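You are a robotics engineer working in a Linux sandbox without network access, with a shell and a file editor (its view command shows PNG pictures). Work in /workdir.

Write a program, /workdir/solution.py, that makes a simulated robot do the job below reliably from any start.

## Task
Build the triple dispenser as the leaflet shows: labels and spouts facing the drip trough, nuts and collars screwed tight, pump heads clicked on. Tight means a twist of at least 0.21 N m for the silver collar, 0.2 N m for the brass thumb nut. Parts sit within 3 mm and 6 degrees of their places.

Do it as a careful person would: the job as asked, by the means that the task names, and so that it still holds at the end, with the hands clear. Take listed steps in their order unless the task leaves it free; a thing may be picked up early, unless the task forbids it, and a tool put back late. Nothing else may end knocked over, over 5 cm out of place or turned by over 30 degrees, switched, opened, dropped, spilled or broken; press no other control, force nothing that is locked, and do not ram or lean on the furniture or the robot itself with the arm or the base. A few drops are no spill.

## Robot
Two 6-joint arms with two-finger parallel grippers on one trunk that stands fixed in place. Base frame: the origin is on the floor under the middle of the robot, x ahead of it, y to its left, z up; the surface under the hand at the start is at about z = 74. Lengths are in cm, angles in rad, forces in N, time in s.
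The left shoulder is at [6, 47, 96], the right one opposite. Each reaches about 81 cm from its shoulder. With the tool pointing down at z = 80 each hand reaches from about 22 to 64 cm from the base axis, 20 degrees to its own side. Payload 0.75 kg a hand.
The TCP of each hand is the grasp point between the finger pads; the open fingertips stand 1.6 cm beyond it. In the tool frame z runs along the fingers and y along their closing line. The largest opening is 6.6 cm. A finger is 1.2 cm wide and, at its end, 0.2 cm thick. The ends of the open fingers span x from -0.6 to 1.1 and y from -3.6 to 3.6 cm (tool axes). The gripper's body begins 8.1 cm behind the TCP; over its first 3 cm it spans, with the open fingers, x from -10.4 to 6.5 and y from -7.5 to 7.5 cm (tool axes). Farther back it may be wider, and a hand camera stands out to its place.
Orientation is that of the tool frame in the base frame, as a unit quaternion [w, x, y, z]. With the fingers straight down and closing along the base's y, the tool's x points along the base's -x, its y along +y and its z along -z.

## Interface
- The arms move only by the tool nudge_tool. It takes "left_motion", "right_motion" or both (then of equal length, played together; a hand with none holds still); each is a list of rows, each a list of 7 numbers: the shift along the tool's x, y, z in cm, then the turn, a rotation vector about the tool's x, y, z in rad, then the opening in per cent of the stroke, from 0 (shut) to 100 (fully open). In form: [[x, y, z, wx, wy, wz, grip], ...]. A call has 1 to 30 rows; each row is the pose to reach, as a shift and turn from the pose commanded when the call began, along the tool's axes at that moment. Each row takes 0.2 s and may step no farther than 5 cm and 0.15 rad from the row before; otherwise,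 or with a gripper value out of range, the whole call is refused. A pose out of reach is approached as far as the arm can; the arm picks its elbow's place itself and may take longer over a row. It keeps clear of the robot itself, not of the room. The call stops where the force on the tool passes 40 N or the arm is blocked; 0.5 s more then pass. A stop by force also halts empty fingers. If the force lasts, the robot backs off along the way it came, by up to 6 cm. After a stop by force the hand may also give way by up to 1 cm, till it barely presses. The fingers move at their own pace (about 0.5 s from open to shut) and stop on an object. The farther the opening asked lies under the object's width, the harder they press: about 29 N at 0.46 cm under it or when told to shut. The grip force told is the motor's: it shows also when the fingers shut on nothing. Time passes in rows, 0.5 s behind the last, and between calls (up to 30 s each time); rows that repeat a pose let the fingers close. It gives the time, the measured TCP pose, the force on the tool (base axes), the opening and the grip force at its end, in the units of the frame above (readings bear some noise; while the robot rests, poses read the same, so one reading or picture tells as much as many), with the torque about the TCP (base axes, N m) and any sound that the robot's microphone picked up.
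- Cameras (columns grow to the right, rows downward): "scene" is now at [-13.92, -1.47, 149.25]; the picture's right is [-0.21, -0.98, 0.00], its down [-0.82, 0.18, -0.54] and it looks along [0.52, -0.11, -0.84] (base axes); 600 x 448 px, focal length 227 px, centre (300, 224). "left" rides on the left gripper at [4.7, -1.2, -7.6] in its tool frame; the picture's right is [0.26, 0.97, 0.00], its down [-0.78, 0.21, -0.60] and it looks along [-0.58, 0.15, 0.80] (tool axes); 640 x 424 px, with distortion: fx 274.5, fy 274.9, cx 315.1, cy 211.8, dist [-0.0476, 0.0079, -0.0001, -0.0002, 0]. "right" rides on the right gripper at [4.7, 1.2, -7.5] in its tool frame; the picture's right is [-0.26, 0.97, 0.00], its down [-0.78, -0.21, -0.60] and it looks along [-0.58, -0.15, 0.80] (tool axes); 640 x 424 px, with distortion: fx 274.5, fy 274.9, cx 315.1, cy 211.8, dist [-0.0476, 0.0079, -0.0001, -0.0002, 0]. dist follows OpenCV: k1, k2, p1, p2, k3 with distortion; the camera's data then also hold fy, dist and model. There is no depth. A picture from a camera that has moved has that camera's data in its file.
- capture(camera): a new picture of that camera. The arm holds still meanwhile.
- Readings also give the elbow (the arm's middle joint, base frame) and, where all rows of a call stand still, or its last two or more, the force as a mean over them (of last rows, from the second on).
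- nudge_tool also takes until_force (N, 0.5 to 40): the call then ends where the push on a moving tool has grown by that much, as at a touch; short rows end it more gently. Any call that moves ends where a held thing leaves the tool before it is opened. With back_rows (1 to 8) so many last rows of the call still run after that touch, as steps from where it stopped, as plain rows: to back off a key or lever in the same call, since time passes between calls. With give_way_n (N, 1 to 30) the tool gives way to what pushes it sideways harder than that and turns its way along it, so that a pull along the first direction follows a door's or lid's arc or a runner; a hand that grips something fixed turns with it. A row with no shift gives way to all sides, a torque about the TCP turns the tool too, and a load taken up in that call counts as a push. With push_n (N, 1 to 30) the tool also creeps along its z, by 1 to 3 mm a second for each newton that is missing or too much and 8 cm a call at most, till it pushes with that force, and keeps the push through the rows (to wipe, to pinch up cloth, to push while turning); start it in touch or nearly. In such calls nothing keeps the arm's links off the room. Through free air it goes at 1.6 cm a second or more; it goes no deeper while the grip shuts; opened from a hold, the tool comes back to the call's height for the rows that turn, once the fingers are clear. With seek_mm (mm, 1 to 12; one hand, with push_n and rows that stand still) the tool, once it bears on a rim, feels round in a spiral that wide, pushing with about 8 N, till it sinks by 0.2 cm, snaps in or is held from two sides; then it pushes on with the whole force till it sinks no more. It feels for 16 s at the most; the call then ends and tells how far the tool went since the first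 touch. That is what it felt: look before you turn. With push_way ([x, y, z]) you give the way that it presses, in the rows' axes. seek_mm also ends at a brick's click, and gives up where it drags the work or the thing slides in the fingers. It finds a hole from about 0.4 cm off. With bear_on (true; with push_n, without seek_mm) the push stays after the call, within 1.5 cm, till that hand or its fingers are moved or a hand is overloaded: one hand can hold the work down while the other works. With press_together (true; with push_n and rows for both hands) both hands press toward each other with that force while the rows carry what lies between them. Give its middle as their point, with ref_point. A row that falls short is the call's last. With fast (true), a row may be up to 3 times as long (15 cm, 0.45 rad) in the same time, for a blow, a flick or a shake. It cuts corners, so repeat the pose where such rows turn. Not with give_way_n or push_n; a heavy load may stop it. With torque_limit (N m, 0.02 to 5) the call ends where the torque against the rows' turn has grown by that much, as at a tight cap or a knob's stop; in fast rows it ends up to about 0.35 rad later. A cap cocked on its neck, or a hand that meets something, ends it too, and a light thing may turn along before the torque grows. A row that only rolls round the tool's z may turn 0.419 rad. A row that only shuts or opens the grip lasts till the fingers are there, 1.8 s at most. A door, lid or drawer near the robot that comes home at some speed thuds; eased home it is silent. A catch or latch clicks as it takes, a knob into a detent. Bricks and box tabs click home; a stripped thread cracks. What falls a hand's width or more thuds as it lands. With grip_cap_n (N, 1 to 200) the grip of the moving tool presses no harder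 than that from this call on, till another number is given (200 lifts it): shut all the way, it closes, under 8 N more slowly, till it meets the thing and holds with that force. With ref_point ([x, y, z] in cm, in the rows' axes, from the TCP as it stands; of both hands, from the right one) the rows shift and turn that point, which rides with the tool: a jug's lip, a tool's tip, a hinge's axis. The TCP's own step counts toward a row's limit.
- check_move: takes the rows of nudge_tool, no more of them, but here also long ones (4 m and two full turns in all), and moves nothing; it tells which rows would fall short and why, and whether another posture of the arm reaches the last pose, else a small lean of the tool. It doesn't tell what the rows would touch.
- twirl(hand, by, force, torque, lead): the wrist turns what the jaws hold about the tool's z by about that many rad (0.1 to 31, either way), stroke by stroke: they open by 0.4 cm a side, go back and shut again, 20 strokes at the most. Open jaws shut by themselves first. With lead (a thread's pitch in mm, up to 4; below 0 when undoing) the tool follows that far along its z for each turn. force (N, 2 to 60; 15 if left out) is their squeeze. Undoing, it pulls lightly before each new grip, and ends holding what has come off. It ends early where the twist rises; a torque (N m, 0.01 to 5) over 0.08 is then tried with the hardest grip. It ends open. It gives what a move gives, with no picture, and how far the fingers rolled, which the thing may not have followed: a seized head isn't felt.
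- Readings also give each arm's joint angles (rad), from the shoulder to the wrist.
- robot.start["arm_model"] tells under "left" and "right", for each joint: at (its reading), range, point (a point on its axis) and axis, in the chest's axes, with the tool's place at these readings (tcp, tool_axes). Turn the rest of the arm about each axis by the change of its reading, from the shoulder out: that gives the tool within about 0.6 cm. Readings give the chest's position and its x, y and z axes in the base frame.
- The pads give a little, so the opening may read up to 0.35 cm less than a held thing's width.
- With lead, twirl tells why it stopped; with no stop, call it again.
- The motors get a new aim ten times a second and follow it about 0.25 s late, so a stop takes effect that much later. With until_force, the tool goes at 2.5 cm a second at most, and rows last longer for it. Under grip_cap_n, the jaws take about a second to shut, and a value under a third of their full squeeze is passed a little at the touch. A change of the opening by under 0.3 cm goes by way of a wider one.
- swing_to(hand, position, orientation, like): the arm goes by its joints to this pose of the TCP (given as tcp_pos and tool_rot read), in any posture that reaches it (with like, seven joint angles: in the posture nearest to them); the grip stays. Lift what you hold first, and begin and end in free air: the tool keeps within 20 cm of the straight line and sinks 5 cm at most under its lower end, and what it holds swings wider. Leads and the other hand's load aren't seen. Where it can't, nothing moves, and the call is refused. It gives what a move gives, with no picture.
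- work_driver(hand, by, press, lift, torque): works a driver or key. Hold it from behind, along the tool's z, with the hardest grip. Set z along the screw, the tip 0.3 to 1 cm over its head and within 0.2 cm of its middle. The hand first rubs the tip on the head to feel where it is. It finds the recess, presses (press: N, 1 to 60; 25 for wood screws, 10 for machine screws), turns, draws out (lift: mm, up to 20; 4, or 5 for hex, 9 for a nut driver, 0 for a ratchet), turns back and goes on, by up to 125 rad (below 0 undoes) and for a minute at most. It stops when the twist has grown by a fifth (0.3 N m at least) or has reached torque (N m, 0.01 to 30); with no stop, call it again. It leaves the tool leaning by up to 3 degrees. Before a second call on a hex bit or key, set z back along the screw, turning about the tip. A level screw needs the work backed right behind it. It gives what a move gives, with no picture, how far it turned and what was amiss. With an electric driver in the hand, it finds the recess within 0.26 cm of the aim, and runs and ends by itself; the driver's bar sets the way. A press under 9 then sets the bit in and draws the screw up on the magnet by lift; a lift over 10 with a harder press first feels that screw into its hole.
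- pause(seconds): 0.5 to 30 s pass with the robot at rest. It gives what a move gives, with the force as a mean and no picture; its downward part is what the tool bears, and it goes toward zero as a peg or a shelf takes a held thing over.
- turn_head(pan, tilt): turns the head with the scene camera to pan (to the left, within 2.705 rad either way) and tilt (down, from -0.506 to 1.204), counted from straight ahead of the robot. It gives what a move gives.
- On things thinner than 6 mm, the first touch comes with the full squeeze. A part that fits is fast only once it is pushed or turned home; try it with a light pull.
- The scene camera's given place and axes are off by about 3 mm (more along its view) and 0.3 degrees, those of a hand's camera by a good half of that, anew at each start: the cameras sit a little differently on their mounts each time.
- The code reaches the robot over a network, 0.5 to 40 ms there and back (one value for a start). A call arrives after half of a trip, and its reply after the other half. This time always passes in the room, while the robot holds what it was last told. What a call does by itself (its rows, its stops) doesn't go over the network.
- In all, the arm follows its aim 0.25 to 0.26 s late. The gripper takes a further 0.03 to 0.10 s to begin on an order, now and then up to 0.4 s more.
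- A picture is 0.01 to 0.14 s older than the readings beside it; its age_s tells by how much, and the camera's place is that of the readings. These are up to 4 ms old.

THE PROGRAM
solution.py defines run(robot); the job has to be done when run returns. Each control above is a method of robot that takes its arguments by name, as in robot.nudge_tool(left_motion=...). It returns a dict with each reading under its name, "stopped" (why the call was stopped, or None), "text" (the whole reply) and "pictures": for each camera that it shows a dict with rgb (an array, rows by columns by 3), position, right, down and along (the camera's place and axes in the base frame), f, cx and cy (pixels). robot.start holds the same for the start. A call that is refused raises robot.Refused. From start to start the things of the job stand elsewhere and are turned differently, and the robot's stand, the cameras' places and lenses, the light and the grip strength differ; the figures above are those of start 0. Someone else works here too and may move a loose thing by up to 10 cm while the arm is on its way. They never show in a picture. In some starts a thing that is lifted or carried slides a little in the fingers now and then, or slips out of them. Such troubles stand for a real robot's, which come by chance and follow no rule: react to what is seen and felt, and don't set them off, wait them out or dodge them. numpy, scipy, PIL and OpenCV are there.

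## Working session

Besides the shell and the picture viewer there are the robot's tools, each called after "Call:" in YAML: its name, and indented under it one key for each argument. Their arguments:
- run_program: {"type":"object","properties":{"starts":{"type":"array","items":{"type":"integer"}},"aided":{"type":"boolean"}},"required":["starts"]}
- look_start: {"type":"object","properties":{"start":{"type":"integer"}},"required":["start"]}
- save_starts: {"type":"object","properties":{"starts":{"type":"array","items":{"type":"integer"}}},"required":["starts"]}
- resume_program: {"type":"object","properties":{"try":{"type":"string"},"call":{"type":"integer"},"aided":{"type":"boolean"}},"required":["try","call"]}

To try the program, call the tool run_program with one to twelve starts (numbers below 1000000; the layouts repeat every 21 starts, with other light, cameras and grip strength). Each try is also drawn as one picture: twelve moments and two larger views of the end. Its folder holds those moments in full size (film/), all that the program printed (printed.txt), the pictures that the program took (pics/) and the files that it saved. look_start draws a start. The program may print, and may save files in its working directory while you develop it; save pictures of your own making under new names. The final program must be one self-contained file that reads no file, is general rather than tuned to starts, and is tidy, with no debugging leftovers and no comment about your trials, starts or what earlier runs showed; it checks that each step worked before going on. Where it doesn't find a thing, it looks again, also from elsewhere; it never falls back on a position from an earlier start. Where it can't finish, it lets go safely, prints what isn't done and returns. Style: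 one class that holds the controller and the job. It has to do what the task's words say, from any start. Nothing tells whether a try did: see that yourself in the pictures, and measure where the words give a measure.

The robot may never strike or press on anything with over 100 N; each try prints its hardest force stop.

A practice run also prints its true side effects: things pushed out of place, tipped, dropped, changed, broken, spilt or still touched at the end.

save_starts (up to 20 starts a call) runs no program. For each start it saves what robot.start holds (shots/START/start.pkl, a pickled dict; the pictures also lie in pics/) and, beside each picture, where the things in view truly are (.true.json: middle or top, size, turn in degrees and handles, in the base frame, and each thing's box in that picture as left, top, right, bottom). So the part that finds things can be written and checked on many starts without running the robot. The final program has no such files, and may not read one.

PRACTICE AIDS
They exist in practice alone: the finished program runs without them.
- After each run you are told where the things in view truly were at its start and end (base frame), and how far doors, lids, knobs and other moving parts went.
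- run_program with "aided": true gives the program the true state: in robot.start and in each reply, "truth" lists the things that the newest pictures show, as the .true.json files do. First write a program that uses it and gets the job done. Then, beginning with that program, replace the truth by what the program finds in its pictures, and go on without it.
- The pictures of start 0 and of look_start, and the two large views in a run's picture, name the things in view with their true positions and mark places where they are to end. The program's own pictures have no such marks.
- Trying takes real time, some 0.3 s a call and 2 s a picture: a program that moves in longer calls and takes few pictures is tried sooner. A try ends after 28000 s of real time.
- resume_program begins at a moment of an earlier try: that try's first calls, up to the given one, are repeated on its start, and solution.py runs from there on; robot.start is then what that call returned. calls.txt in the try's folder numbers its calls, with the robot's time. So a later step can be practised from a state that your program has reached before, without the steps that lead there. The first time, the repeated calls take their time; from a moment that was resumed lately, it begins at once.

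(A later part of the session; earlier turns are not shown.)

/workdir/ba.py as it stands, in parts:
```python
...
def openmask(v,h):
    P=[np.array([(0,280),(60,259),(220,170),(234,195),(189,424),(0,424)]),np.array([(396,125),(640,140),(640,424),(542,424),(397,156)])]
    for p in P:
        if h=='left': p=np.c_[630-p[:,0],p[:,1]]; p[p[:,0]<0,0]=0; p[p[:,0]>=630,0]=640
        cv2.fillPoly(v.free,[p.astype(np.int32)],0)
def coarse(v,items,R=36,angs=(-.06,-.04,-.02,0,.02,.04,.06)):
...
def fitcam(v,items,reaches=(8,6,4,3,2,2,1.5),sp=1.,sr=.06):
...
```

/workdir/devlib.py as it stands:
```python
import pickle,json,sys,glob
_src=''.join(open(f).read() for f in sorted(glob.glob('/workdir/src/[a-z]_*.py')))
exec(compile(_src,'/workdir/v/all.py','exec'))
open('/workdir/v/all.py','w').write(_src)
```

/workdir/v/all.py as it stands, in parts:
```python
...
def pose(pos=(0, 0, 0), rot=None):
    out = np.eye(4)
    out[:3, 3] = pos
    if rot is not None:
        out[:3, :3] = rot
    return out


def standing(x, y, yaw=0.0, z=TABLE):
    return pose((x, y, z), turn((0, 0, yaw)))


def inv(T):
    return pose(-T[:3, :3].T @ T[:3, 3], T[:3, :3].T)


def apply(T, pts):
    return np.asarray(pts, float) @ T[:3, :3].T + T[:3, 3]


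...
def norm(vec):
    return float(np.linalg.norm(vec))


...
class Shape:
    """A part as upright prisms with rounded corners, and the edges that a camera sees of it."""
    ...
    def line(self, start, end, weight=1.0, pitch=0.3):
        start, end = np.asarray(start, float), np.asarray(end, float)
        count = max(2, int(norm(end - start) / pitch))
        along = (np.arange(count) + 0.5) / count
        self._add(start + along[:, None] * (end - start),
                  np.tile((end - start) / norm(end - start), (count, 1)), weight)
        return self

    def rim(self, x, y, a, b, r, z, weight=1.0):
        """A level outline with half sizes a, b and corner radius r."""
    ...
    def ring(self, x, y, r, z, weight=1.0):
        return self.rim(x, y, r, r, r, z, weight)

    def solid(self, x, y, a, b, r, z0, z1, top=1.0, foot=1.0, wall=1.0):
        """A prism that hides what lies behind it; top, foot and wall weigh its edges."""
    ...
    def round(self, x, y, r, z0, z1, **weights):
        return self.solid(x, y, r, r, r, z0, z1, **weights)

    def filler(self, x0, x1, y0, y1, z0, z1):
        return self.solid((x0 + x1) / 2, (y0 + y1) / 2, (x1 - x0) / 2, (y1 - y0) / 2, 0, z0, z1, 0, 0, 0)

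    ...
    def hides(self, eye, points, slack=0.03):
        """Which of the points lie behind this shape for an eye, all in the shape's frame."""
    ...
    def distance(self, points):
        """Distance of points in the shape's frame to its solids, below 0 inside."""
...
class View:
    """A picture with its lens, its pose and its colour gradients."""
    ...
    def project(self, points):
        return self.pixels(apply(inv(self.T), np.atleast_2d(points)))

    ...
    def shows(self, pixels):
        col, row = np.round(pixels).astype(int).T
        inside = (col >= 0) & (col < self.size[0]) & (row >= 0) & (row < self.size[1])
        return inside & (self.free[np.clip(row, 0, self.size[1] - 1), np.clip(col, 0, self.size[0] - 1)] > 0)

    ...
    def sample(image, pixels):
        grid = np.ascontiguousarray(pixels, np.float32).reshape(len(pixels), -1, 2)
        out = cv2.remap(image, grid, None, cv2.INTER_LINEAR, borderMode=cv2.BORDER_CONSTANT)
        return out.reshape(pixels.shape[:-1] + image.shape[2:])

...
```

View /workdir/v/a.png

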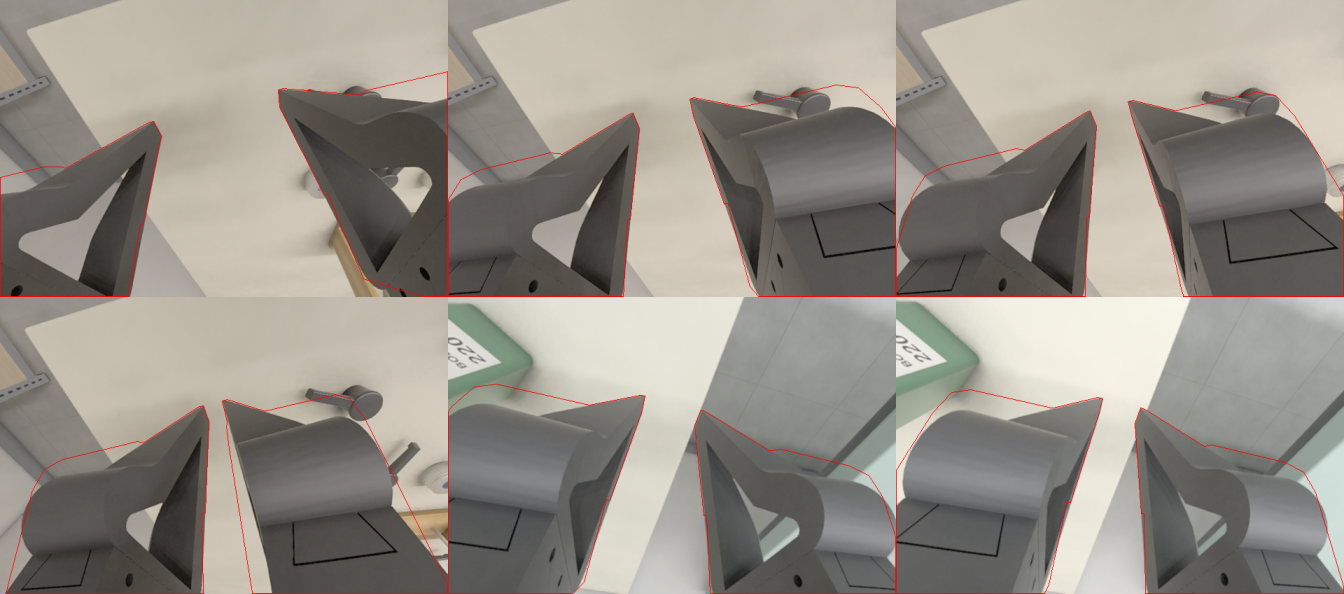

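```bash
cd /workdir && cat > src/c_parts.py <<'E'


# ------------------------------------------------------------------ the parts

# The rack's frame has x along the row of bottles and the trough on its -y side.
PLATE, POCKET, ROW, GUTTER, PITCH, ROD, ROD_TOP = 2.1, 0.75, 2.24, -3.46, 7.0, 12.8, 12.5
BOTTLE, SLEEVE, BAR, FLANGE, PUMP = 12.6, 8.6, 0.5, 9.55, 12.9


def rack_shape():
    shape = Shape().filler(-14.8, 14.8, -6.25, 6.25, 0, POCKET)
    for y0, y1 in ((-6.25, GUTTER - 1.92), (GUTTER + 1.92, ROW - 2.71), (ROW + 2.71, 6.25)):
        shape.filler(-14.8, 14.8, y0, y1, 0, PLATE)
    for side in (-1, 1):
        shape.filler(*sorted((side * 2.71, side * 4.29)), -1.6, 6.25, 0, PLATE)
        shape.filler(*sorted((side * 9.71, side * 14.8)), -1.6, 6.25, 0, PLATE)
        shape.filler(*sorted((side * 10.12, side * 14.8)), -6.25, 0, 0, PLATE)
        shape.round(side * ROD, ROW, 0.39, PLATE, ROD_TOP, top=0.3, foot=0)
    shape.rim(0, 0, 14.8, 6.25, 0, PLATE).rim(0, 0, 14.8, 6.25, 0, 0.22, 0.5)
    for x, y, a, b in [(0, GUTTER, 10.12, 1.92)] + [(k * PITCH, ROW, 2.71, 2.71) for k in (-1, 0, 1)]:
        shape.rim(x, y, a, b, 0, PLATE, 0.7).rim(x, y, a, b, 0, POCKET, 0.15)
    return shape


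def trough_shape():
    shape = Shape().filler(-9.8, 9.8, -1.7, 1.7, 0, 0.28)
    for side in (-1, 1):
        shape.filler(-9.7, 9.7, *sorted((side * 1.52, side * 1.8)), 0.1, 2.55)
        shape.filler(*sorted((side * 9.72, side * 10)), -1.5, 1.5, 0.1, 2.55)
    shape.walls.append((0, 0, 10, 1.8, 0.4, 0, 2.6, 0.5))
    return shape.rim(0, 0, 10, 1.8, 0.4, 2.55).rim(0, 0, 10, 1.8, 0.4, 0.1, 0.5).rim(0, 0, 9.72, 1.52, 0.1, 2.55)


def grid_shape():
    shape = Shape().solid(0, 0, 9.5, 1.4, 0, 1.85, 2.05, foot=0, wall=0)
    for side in (-1, 1):
        shape.round(side * 3.5, 0, 0.66, 2.05, 3.4, foot=0.3).filler(*sorted((side * 9.3, side * 9.5)), -1.4, 1.4, 0, 1.9)
    for x in (k * PITCH + slot * 0.8 for k in (-1, 0, 1) for slot in range(-2, 3)):
        for side in (-1, 1):
            shape.line((x + side * 0.24, -0.8, 2.05), (x + side * 0.24, 0.8, 2.05), 0.3, 0.5)
    return shape


def bottle_shape():
    shape = Shape().solid(0, 0, 2.6, 2.6, 0.6, 0.1, 8.7, top=0.3, foot=0.5).solid(0, 0, 1.9, 1.9, 0.6, 8.7, 9.4, 0, 0, 0)
    return shape.round(0, 0, 1.22, 9.4, BOTTLE, foot=0, wall=0.5).ring(0, 0, 0.93, BOTTLE, 2)


def bar_shape():
    shape = Shape().solid(0, 0, 14.6, 2.15, 0, 0, BAR, foot=0.5, wall=0)
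    for x, r in ((-ROD, 0.45), (-PITCH, 1.44), (0, 1.44), (PITCH, 1.44), (ROD, 0.45)):
        shape.ring(x, 0, r, BAR)
    return shape


def ring_shape(outer, hole, height, side=1.0):
    return Shape().round(0, 0, outer, 0, height, foot=0.3, wall=side).ring(0, 0, hole, height)


def pump_shape():
    shape = Shape().round(0, 0, 0.2, 0, 7, top=0, foot=0.5).round(0, 0, 0.6, 7, FLANGE, top=0, foot=0, wall=0.5)
    shape.round(0, 0, 1.24, FLANGE, 9.73, foot=0.5, wall=0)
    return shape.round(0, 0, 0.68, 9.73, 11.1, foot=0.3).round(0, 0, 0.32, 11.1, PUMP, foot=0.3)


def head_shape():
    return Shape().round(0, 0, 1.2, 0, 2, foot=0.2, wall=0.5).solid(0, -2.7, 0.35, 1.7, 0, 1.3, 1.85, foot=0.5)


def stand_shape():
    shape = Shape().solid(0, 0, 8.5, 2, 0, 9.85, 10.6, foot=0.5).solid(0, 0, 8.5, 3.5, 0, 0, 0.7, foot=0.5)
    return shape.filler(-8.5, -7.8, -2, 2, 0, 10).filler(7.8, 8.5, -2, 2, 0, 10)


def rest_shape():
    shape = Shape().filler(-9.5, 9.5, -0.8, 0.8, 0, 0.6)
    return shape.solid(-9.5, 0, 0.6, 3, 0, 0, 1.4).solid(9.5, 0, 0.6, 3, 0, 0, 1.4)


class Kind:
    """A kind of thing: shape, paint, the heights at which it is sought, and how many turns look alike (0: all)."""

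    def __init__(self, name, shape, paint, levels, alike):
        self.name, self.shape, self.paint, self.levels, self.alike = name, shape, paint, levels, alike


KINDS = {kind.name: kind for kind in (
    Kind("rack", rack_shape(), "black", [0.6], 1),
    Kind("stand", stand_shape(), "wood", [0.5, 10.3], 2),
    Kind("rest", rest_shape(), "wood", [1.0], 2),
    Kind("shampoo", bottle_shape(), "brown", [4, 8, 11.5], 1),
    Kind("body wash", bottle_shape(), "green", [4, 8, 11.5], 1),
    Kind("conditioner", bottle_shape(), "white", [4, 8, 11.5], 1),
    Kind("bar", bar_shape(), "steel", [0.4], 2),
    Kind("trough", trough_shape(), "steel", [0.2], 2),
    Kind("grid", grid_shape(), "steel", [2.0], 2),
    Kind("sleeve", ring_shape(1.07, 0.52, SLEEVE, 0.5), "steel", [8.4], 0),
    Kind("nut", ring_shape(1.3, 0.41, 1.2), "brass", [0.8], 0),
    Kind("collar", ring_shape(1.66, 0.74, 1.8), "steel", [1.2], 0),
    Kind("head", head_shape(), "black", [1.6], 1),
    Kind("pump", pump_shape(), "white", [9.6], 0),
)}
E
cat > t8.py <<'E'
from ba import *
NAME={'dispenser rack':'rack','shampoo bottle':'shampoo','white pump':'pump','conditioner bottle':'conditioner','body wash bottle':'body wash','spacer sleeve':'sleeve','lock bar':'bar','drip trough':'trough','drip grid':'grid','silver collar':'collar','black pump head':'head','brass thumb nut':'nut'}
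def items_of(tr):
    out=[]
    for t in tr:
        k=NAME.get(t['name'])
        if k is None: print('?',t['name']);continue
        T=standing(*t['centre'][:2],np.radians(t['yaw']),t['foot_top_z'][0])
        if k=='head': T=T@pose((0,1.7,0))
        out.append((k,T))
    return out
if __name__=='__main__':
    S={}
    rng=np.random.default_rng(0)
    for s in(1,3,5,10,12,14,15,18):
        st,log=pickle.load(open(f'runs/008_start{s}/log.pkl','rb'))
        its=items_of(log[0]['truth']);items=[(KINDS[k].shape,T) for k,T in its]
        for l in log[:11]:
            v=View(l['pic'])
            if l['h']!='scene':
                openmask(v,l['h']);coarse(v,items);n,ok,_=fitcam(v,items)
                if ok<.5: continue
            lg=np.log(v.smooth+4);F=np.dstack([lg[...,0]-lg[...,1],lg[...,1]-lg[...,2],lg[...,1]])
            P=np.c_[rng.uniform(25,70,1500),rng.uniform(-55,55,1500),np.full(1500,74)];px=v.project(P);px=px[v.shows(px)];f=v.sample(F,px);base=np.median(f,0)
            eye=v.T[:3,3];P=P[v.shows(v.project(P))];hid=np.zeros(len(P),bool)
            for sh,T in items: hid|=sh.hides(apply(inv(T),eye),apply(inv(T),P),-.5)
            S.setdefault('table',[]).append((f-base)[~hid][:200]);S.setdefault('base',[]).append(base[None])
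            for (k,T),(sh,_) in zip(its,items):
                sol=sh.solids[-1] if k=='sleeve' else None
                P=rng.uniform((-15,-7,0),(15,7,13),(4000,3)) if k in('rack','bar','trough','grid') else rng.uniform((-3,-3,0),(3,3,13),(4000,3))
                P=P[sh.distance(P)<-.05][:60]
                if k=='sleeve': a=rng.uniform(0,7,30);P=np.c_[.8*np.cos(a),.8*np.sin(a),np.full(30,8.6)]
                if k=='pump': P=P[P[:,2]>9.5]
                P=apply(T,P)
                for s2,T2 in items:
                    if T2 is not T: P=P[~s2.hides(apply(inv(T2),eye),apply(inv(T2),P),-.3)]
                px=v.project(P);px=px[v.shows(px)]
                if len(px): S.setdefault(k,[]).append(v.sample(F,px)-base)
    for k,f in S.items():
        f=np.vstack(f);print(f'{k:12}',*[np.percentile(f[:,i],[3,15,50,85,97]).round(2) for i in range(3)])
E
time python t8.py
```

```text
table        [-0.02 -0.    0.    0.01  0.2 ] [-0.06 -0.01  0.    0.01  0.35] [-0.57 -0.12  0.03  0.12  0.2 ]
base         [-0.01  0.    0.05  0.07  0.08] [0.07 0.09 0.14 0.18 0.19] [4.9  5.01 5.17 5.32 5.41]
rack         [-0.07 -0.06 -0.04 -0.02  0.  ] [-0.18 -0.15 -0.14 -0.1  -0.02] [-2.06 -1.51 -1.2  -1.05 -0.84]
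shampoo      [0.03 0.26 0.42 0.49 0.54] [-0.01  0.15  0.39  0.56  0.75] [-1.32 -1.02 -0.81 -0.44 -0.17]
pump         [-0.03 -0.02 -0.01  0.01  0.06] [-0.1  -0.09 -0.08 -0.04  0.03] [-0.28 -0.11  0.02  0.16  0.26]
conditioner  [-0.03 -0.02 -0.01 -0.    0.01] [-0.1  -0.08 -0.05 -0.02  0.01] [-0.62 -0.21 -0.03  0.16  0.27]
body wash    [-0.56 -0.48 -0.4  -0.26 -0.04] [-0.01  0.1   0.18  0.21  0.23] [-0.96 -0.76 -0.62 -0.37 -0.18]
sleeve       [-0.05 -0.04 -0.03 -0.02 -0.01] [-0.13 -0.11 -0.09 -0.05 -0.02] [-0.49 -0.35 -0.19 -0.04  0.15]
bar          [-0.04 -0.03 -0.02  0.01  0.06] [-0.09 -0.09 -0.07 -0.01  0.07] [-0.99 -0.49 -0.3  -0.16 -0.08]
trough       [-0.08 -0.07 -0.06 -0.03 -0.01] [-0.17 -0.16 -0.14 -0.08 -0.03] [-1.06 -0.75 -0.53 -0.31 -0.15]
grid         [-0.05 -0.04 -0.03 -0.02 -0.01] [-0.13 -0.11 -0.08 -0.05 -0.02] [-0.77 -0.63 -0.44 -0.21  0.1 ]
collar       [-0.05 -0.04 -0.02  0.01  0.03] [-0.13 -0.1  -0.06 -0.01  0.02] [-1.22 -0.71 -0.29 -0.14  0.06]
head         [-0.04 -0.03 -0.01  0.02  0.05] [-0.14 -0.12 -0.06  0.01  0.07] [-1.53 -1.42 -1.25 -0.83 -0.33]
real	2m34.831s
user	2m11.984s
sys	0m6.907s
```

```bash
cd /workdir && cat > t9.py <<'E'
from ba import *
import time
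ims=[]
H=np.zeros((400,400),np.float32)
for s in(1,3,5,10,12,14,15,18):
    st,log=pickle.load(open(f'runs/008_start{s}/log.pkl','rb'))
    for i,l in enumerate(log[:11]):
        t=time.time();v=View(l['pic']);t1=time.time()-t
        if i: openmask(v,l['h'])
        lg=np.log(v.smooth+4);F=np.dstack([lg[...,0]-lg[...,1],lg[...,1]-lg[...,2],lg[...,1]])
        g=np.stack(np.meshgrid(np.arange(25,70,2.),np.arange(-55,55,2.),[74.]),-1).reshape(-1,3);px=v.project(g);px=px[v.shows(px)];base=np.median(v.sample(F,px),0)
        G=F-base;m=np.zeros(v.free.shape,np.uint8);cv2.fillConvexPoly(m,cv2.convexHull(px.astype(np.int32)),1);g=G[(m>0)&(v.free>0)&(np.hypot(v.gx,v.gy).max(2)<8)]
        np.add.at(H,(np.clip(300-g[:,1]*200,0,399).astype(int),np.clip(200+g[:,0]*200,0,399).astype(int)),1)
        if s in(3,14) and i in(0,1,2): ims.append(cv2.resize(np.clip(np.dstack([128-G[...,1]*700,128+G[...,2]*90,128+G[...,0]*300]),0,255).astype(np.uint8),(600,400)))
print(t1)
h=cv2.cvtColor(np.clip(np.log1p(H)*35,0,255).astype(np.uint8),cv2.COLOR_GRAY2BGR)
for k in range(0,400,40): h[k+20,::3]=(0,0,255);h[::3,k]=(0,0,255)
ims.insert(3,h);ims.append(h*0)
cv2.imwrite('v/a.png',np.vstack([np.hstack(ims[:4]),np.hstack(ims[4:])]))
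E
time python t9.py
```

```text
0.02745342254638672
real	0m9.727s
user	0m8.564s
sys	0m0.333s
```

View /workdir/v/a.png

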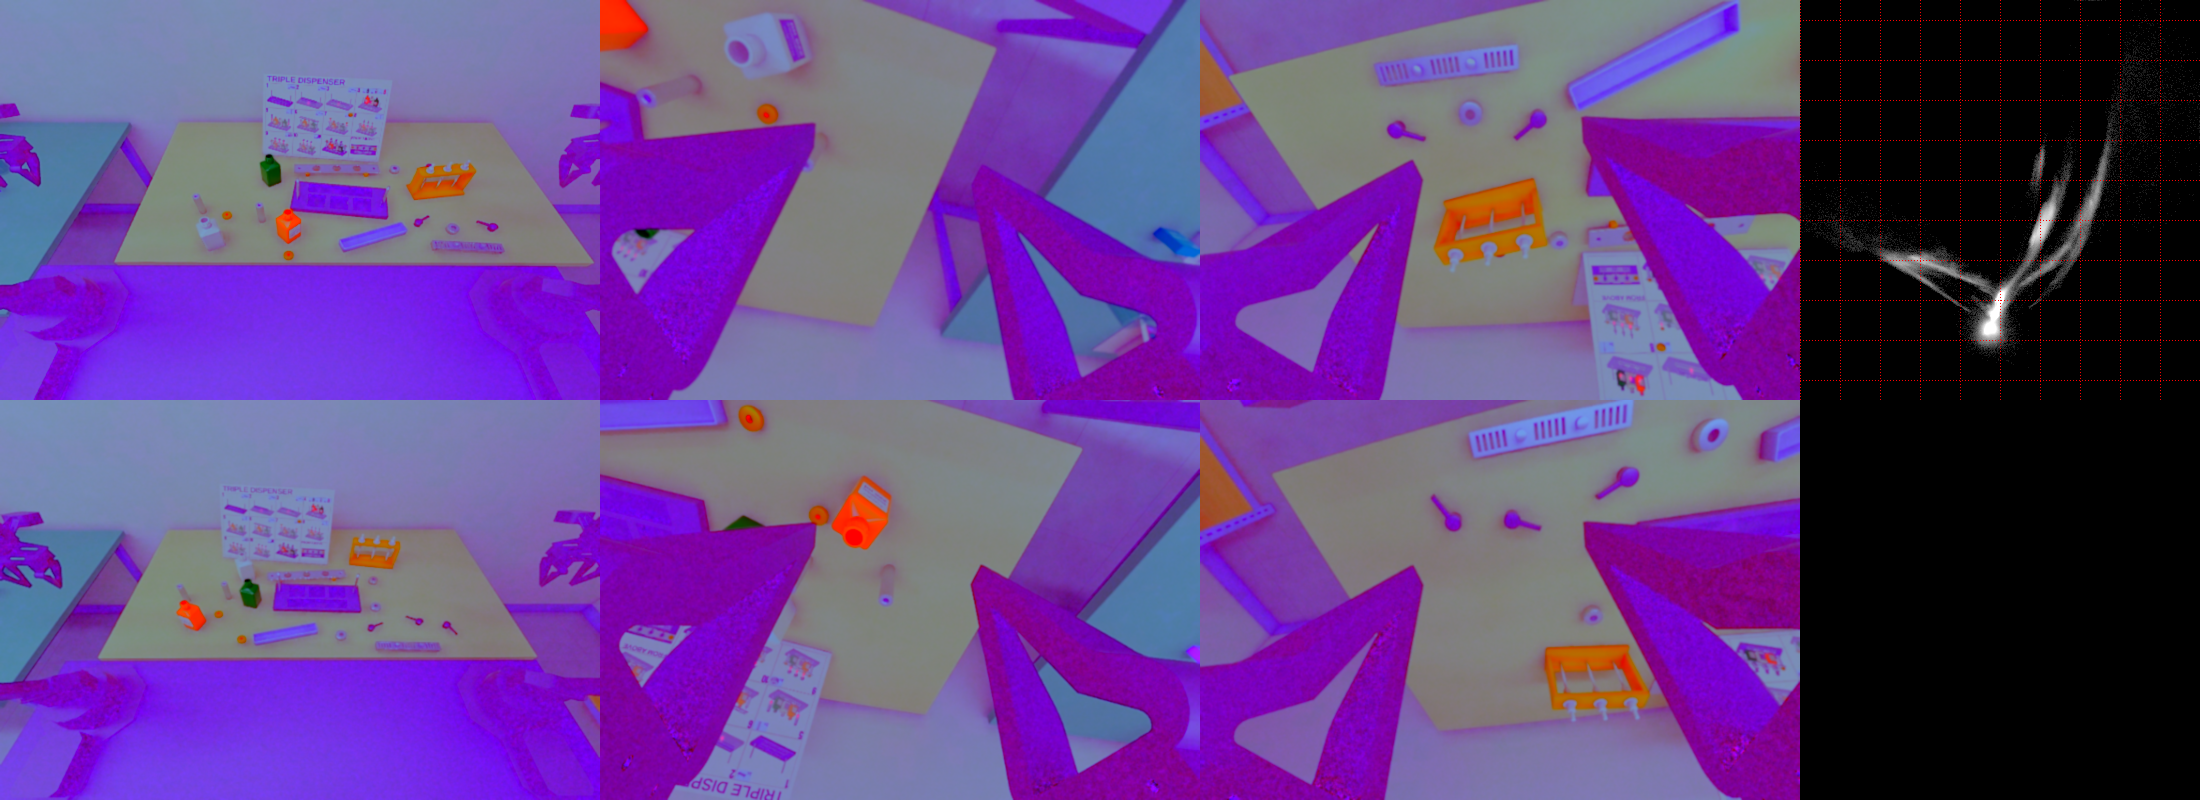

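```bash
cd /workdir && cat > t10.py <<'E'
from t8 import *
ims=[]
for s in(3,15):
    st,log=pickle.load(open(f'runs/008_start{s}/log.pkl','rb'))
    v=View(log[0]['pic']);c=v.project([72,0,84])[0].round()
    im=cv2.getRectSubPix(v.rgb[...,::-1].copy(),(201,141),tuple(map(float,c)));ims.append(cv2.resize(im,None,fx=4,fy=4,interpolation=cv2.INTER_CUBIC));print(c-(100,70))
st,log=pickle.load(open('runs/004_start0/log.pkl','rb'))
best=[]
for i,l in enumerate(log):
    v=View(l['pic']);openmask(v,l['h']);P=np.array([[63,-7+d,75.9] for d in(-10,-7,0,7,10)]);px=v.project(P);best.append((v.shows(px).sum()/norm(v.T[:3,3]-P[2]),i,px[2]))
best.sort(key=lambda a:-a[0])
for _,i,c in best[:2]:
    im=cv2.getRectSubPix(log[i]['pic']['rgb'][...,::-1].copy(),(402,141),tuple(map(float,c.round())));ims.append(cv2.resize(im,None,fx=2,fy=2,interpolation=cv2.INTER_CUBIC));print(i)
cv2.imwrite('v/a.png',np.vstack([np.hstack(ims[:2]),np.hstack(ims[2:])]))
E
time python t10.py
```

```text
[199.  80.]
[200.  91.]
42
15
real	0m3.506s
user	0m2.348s
sys	0m0.537s
```

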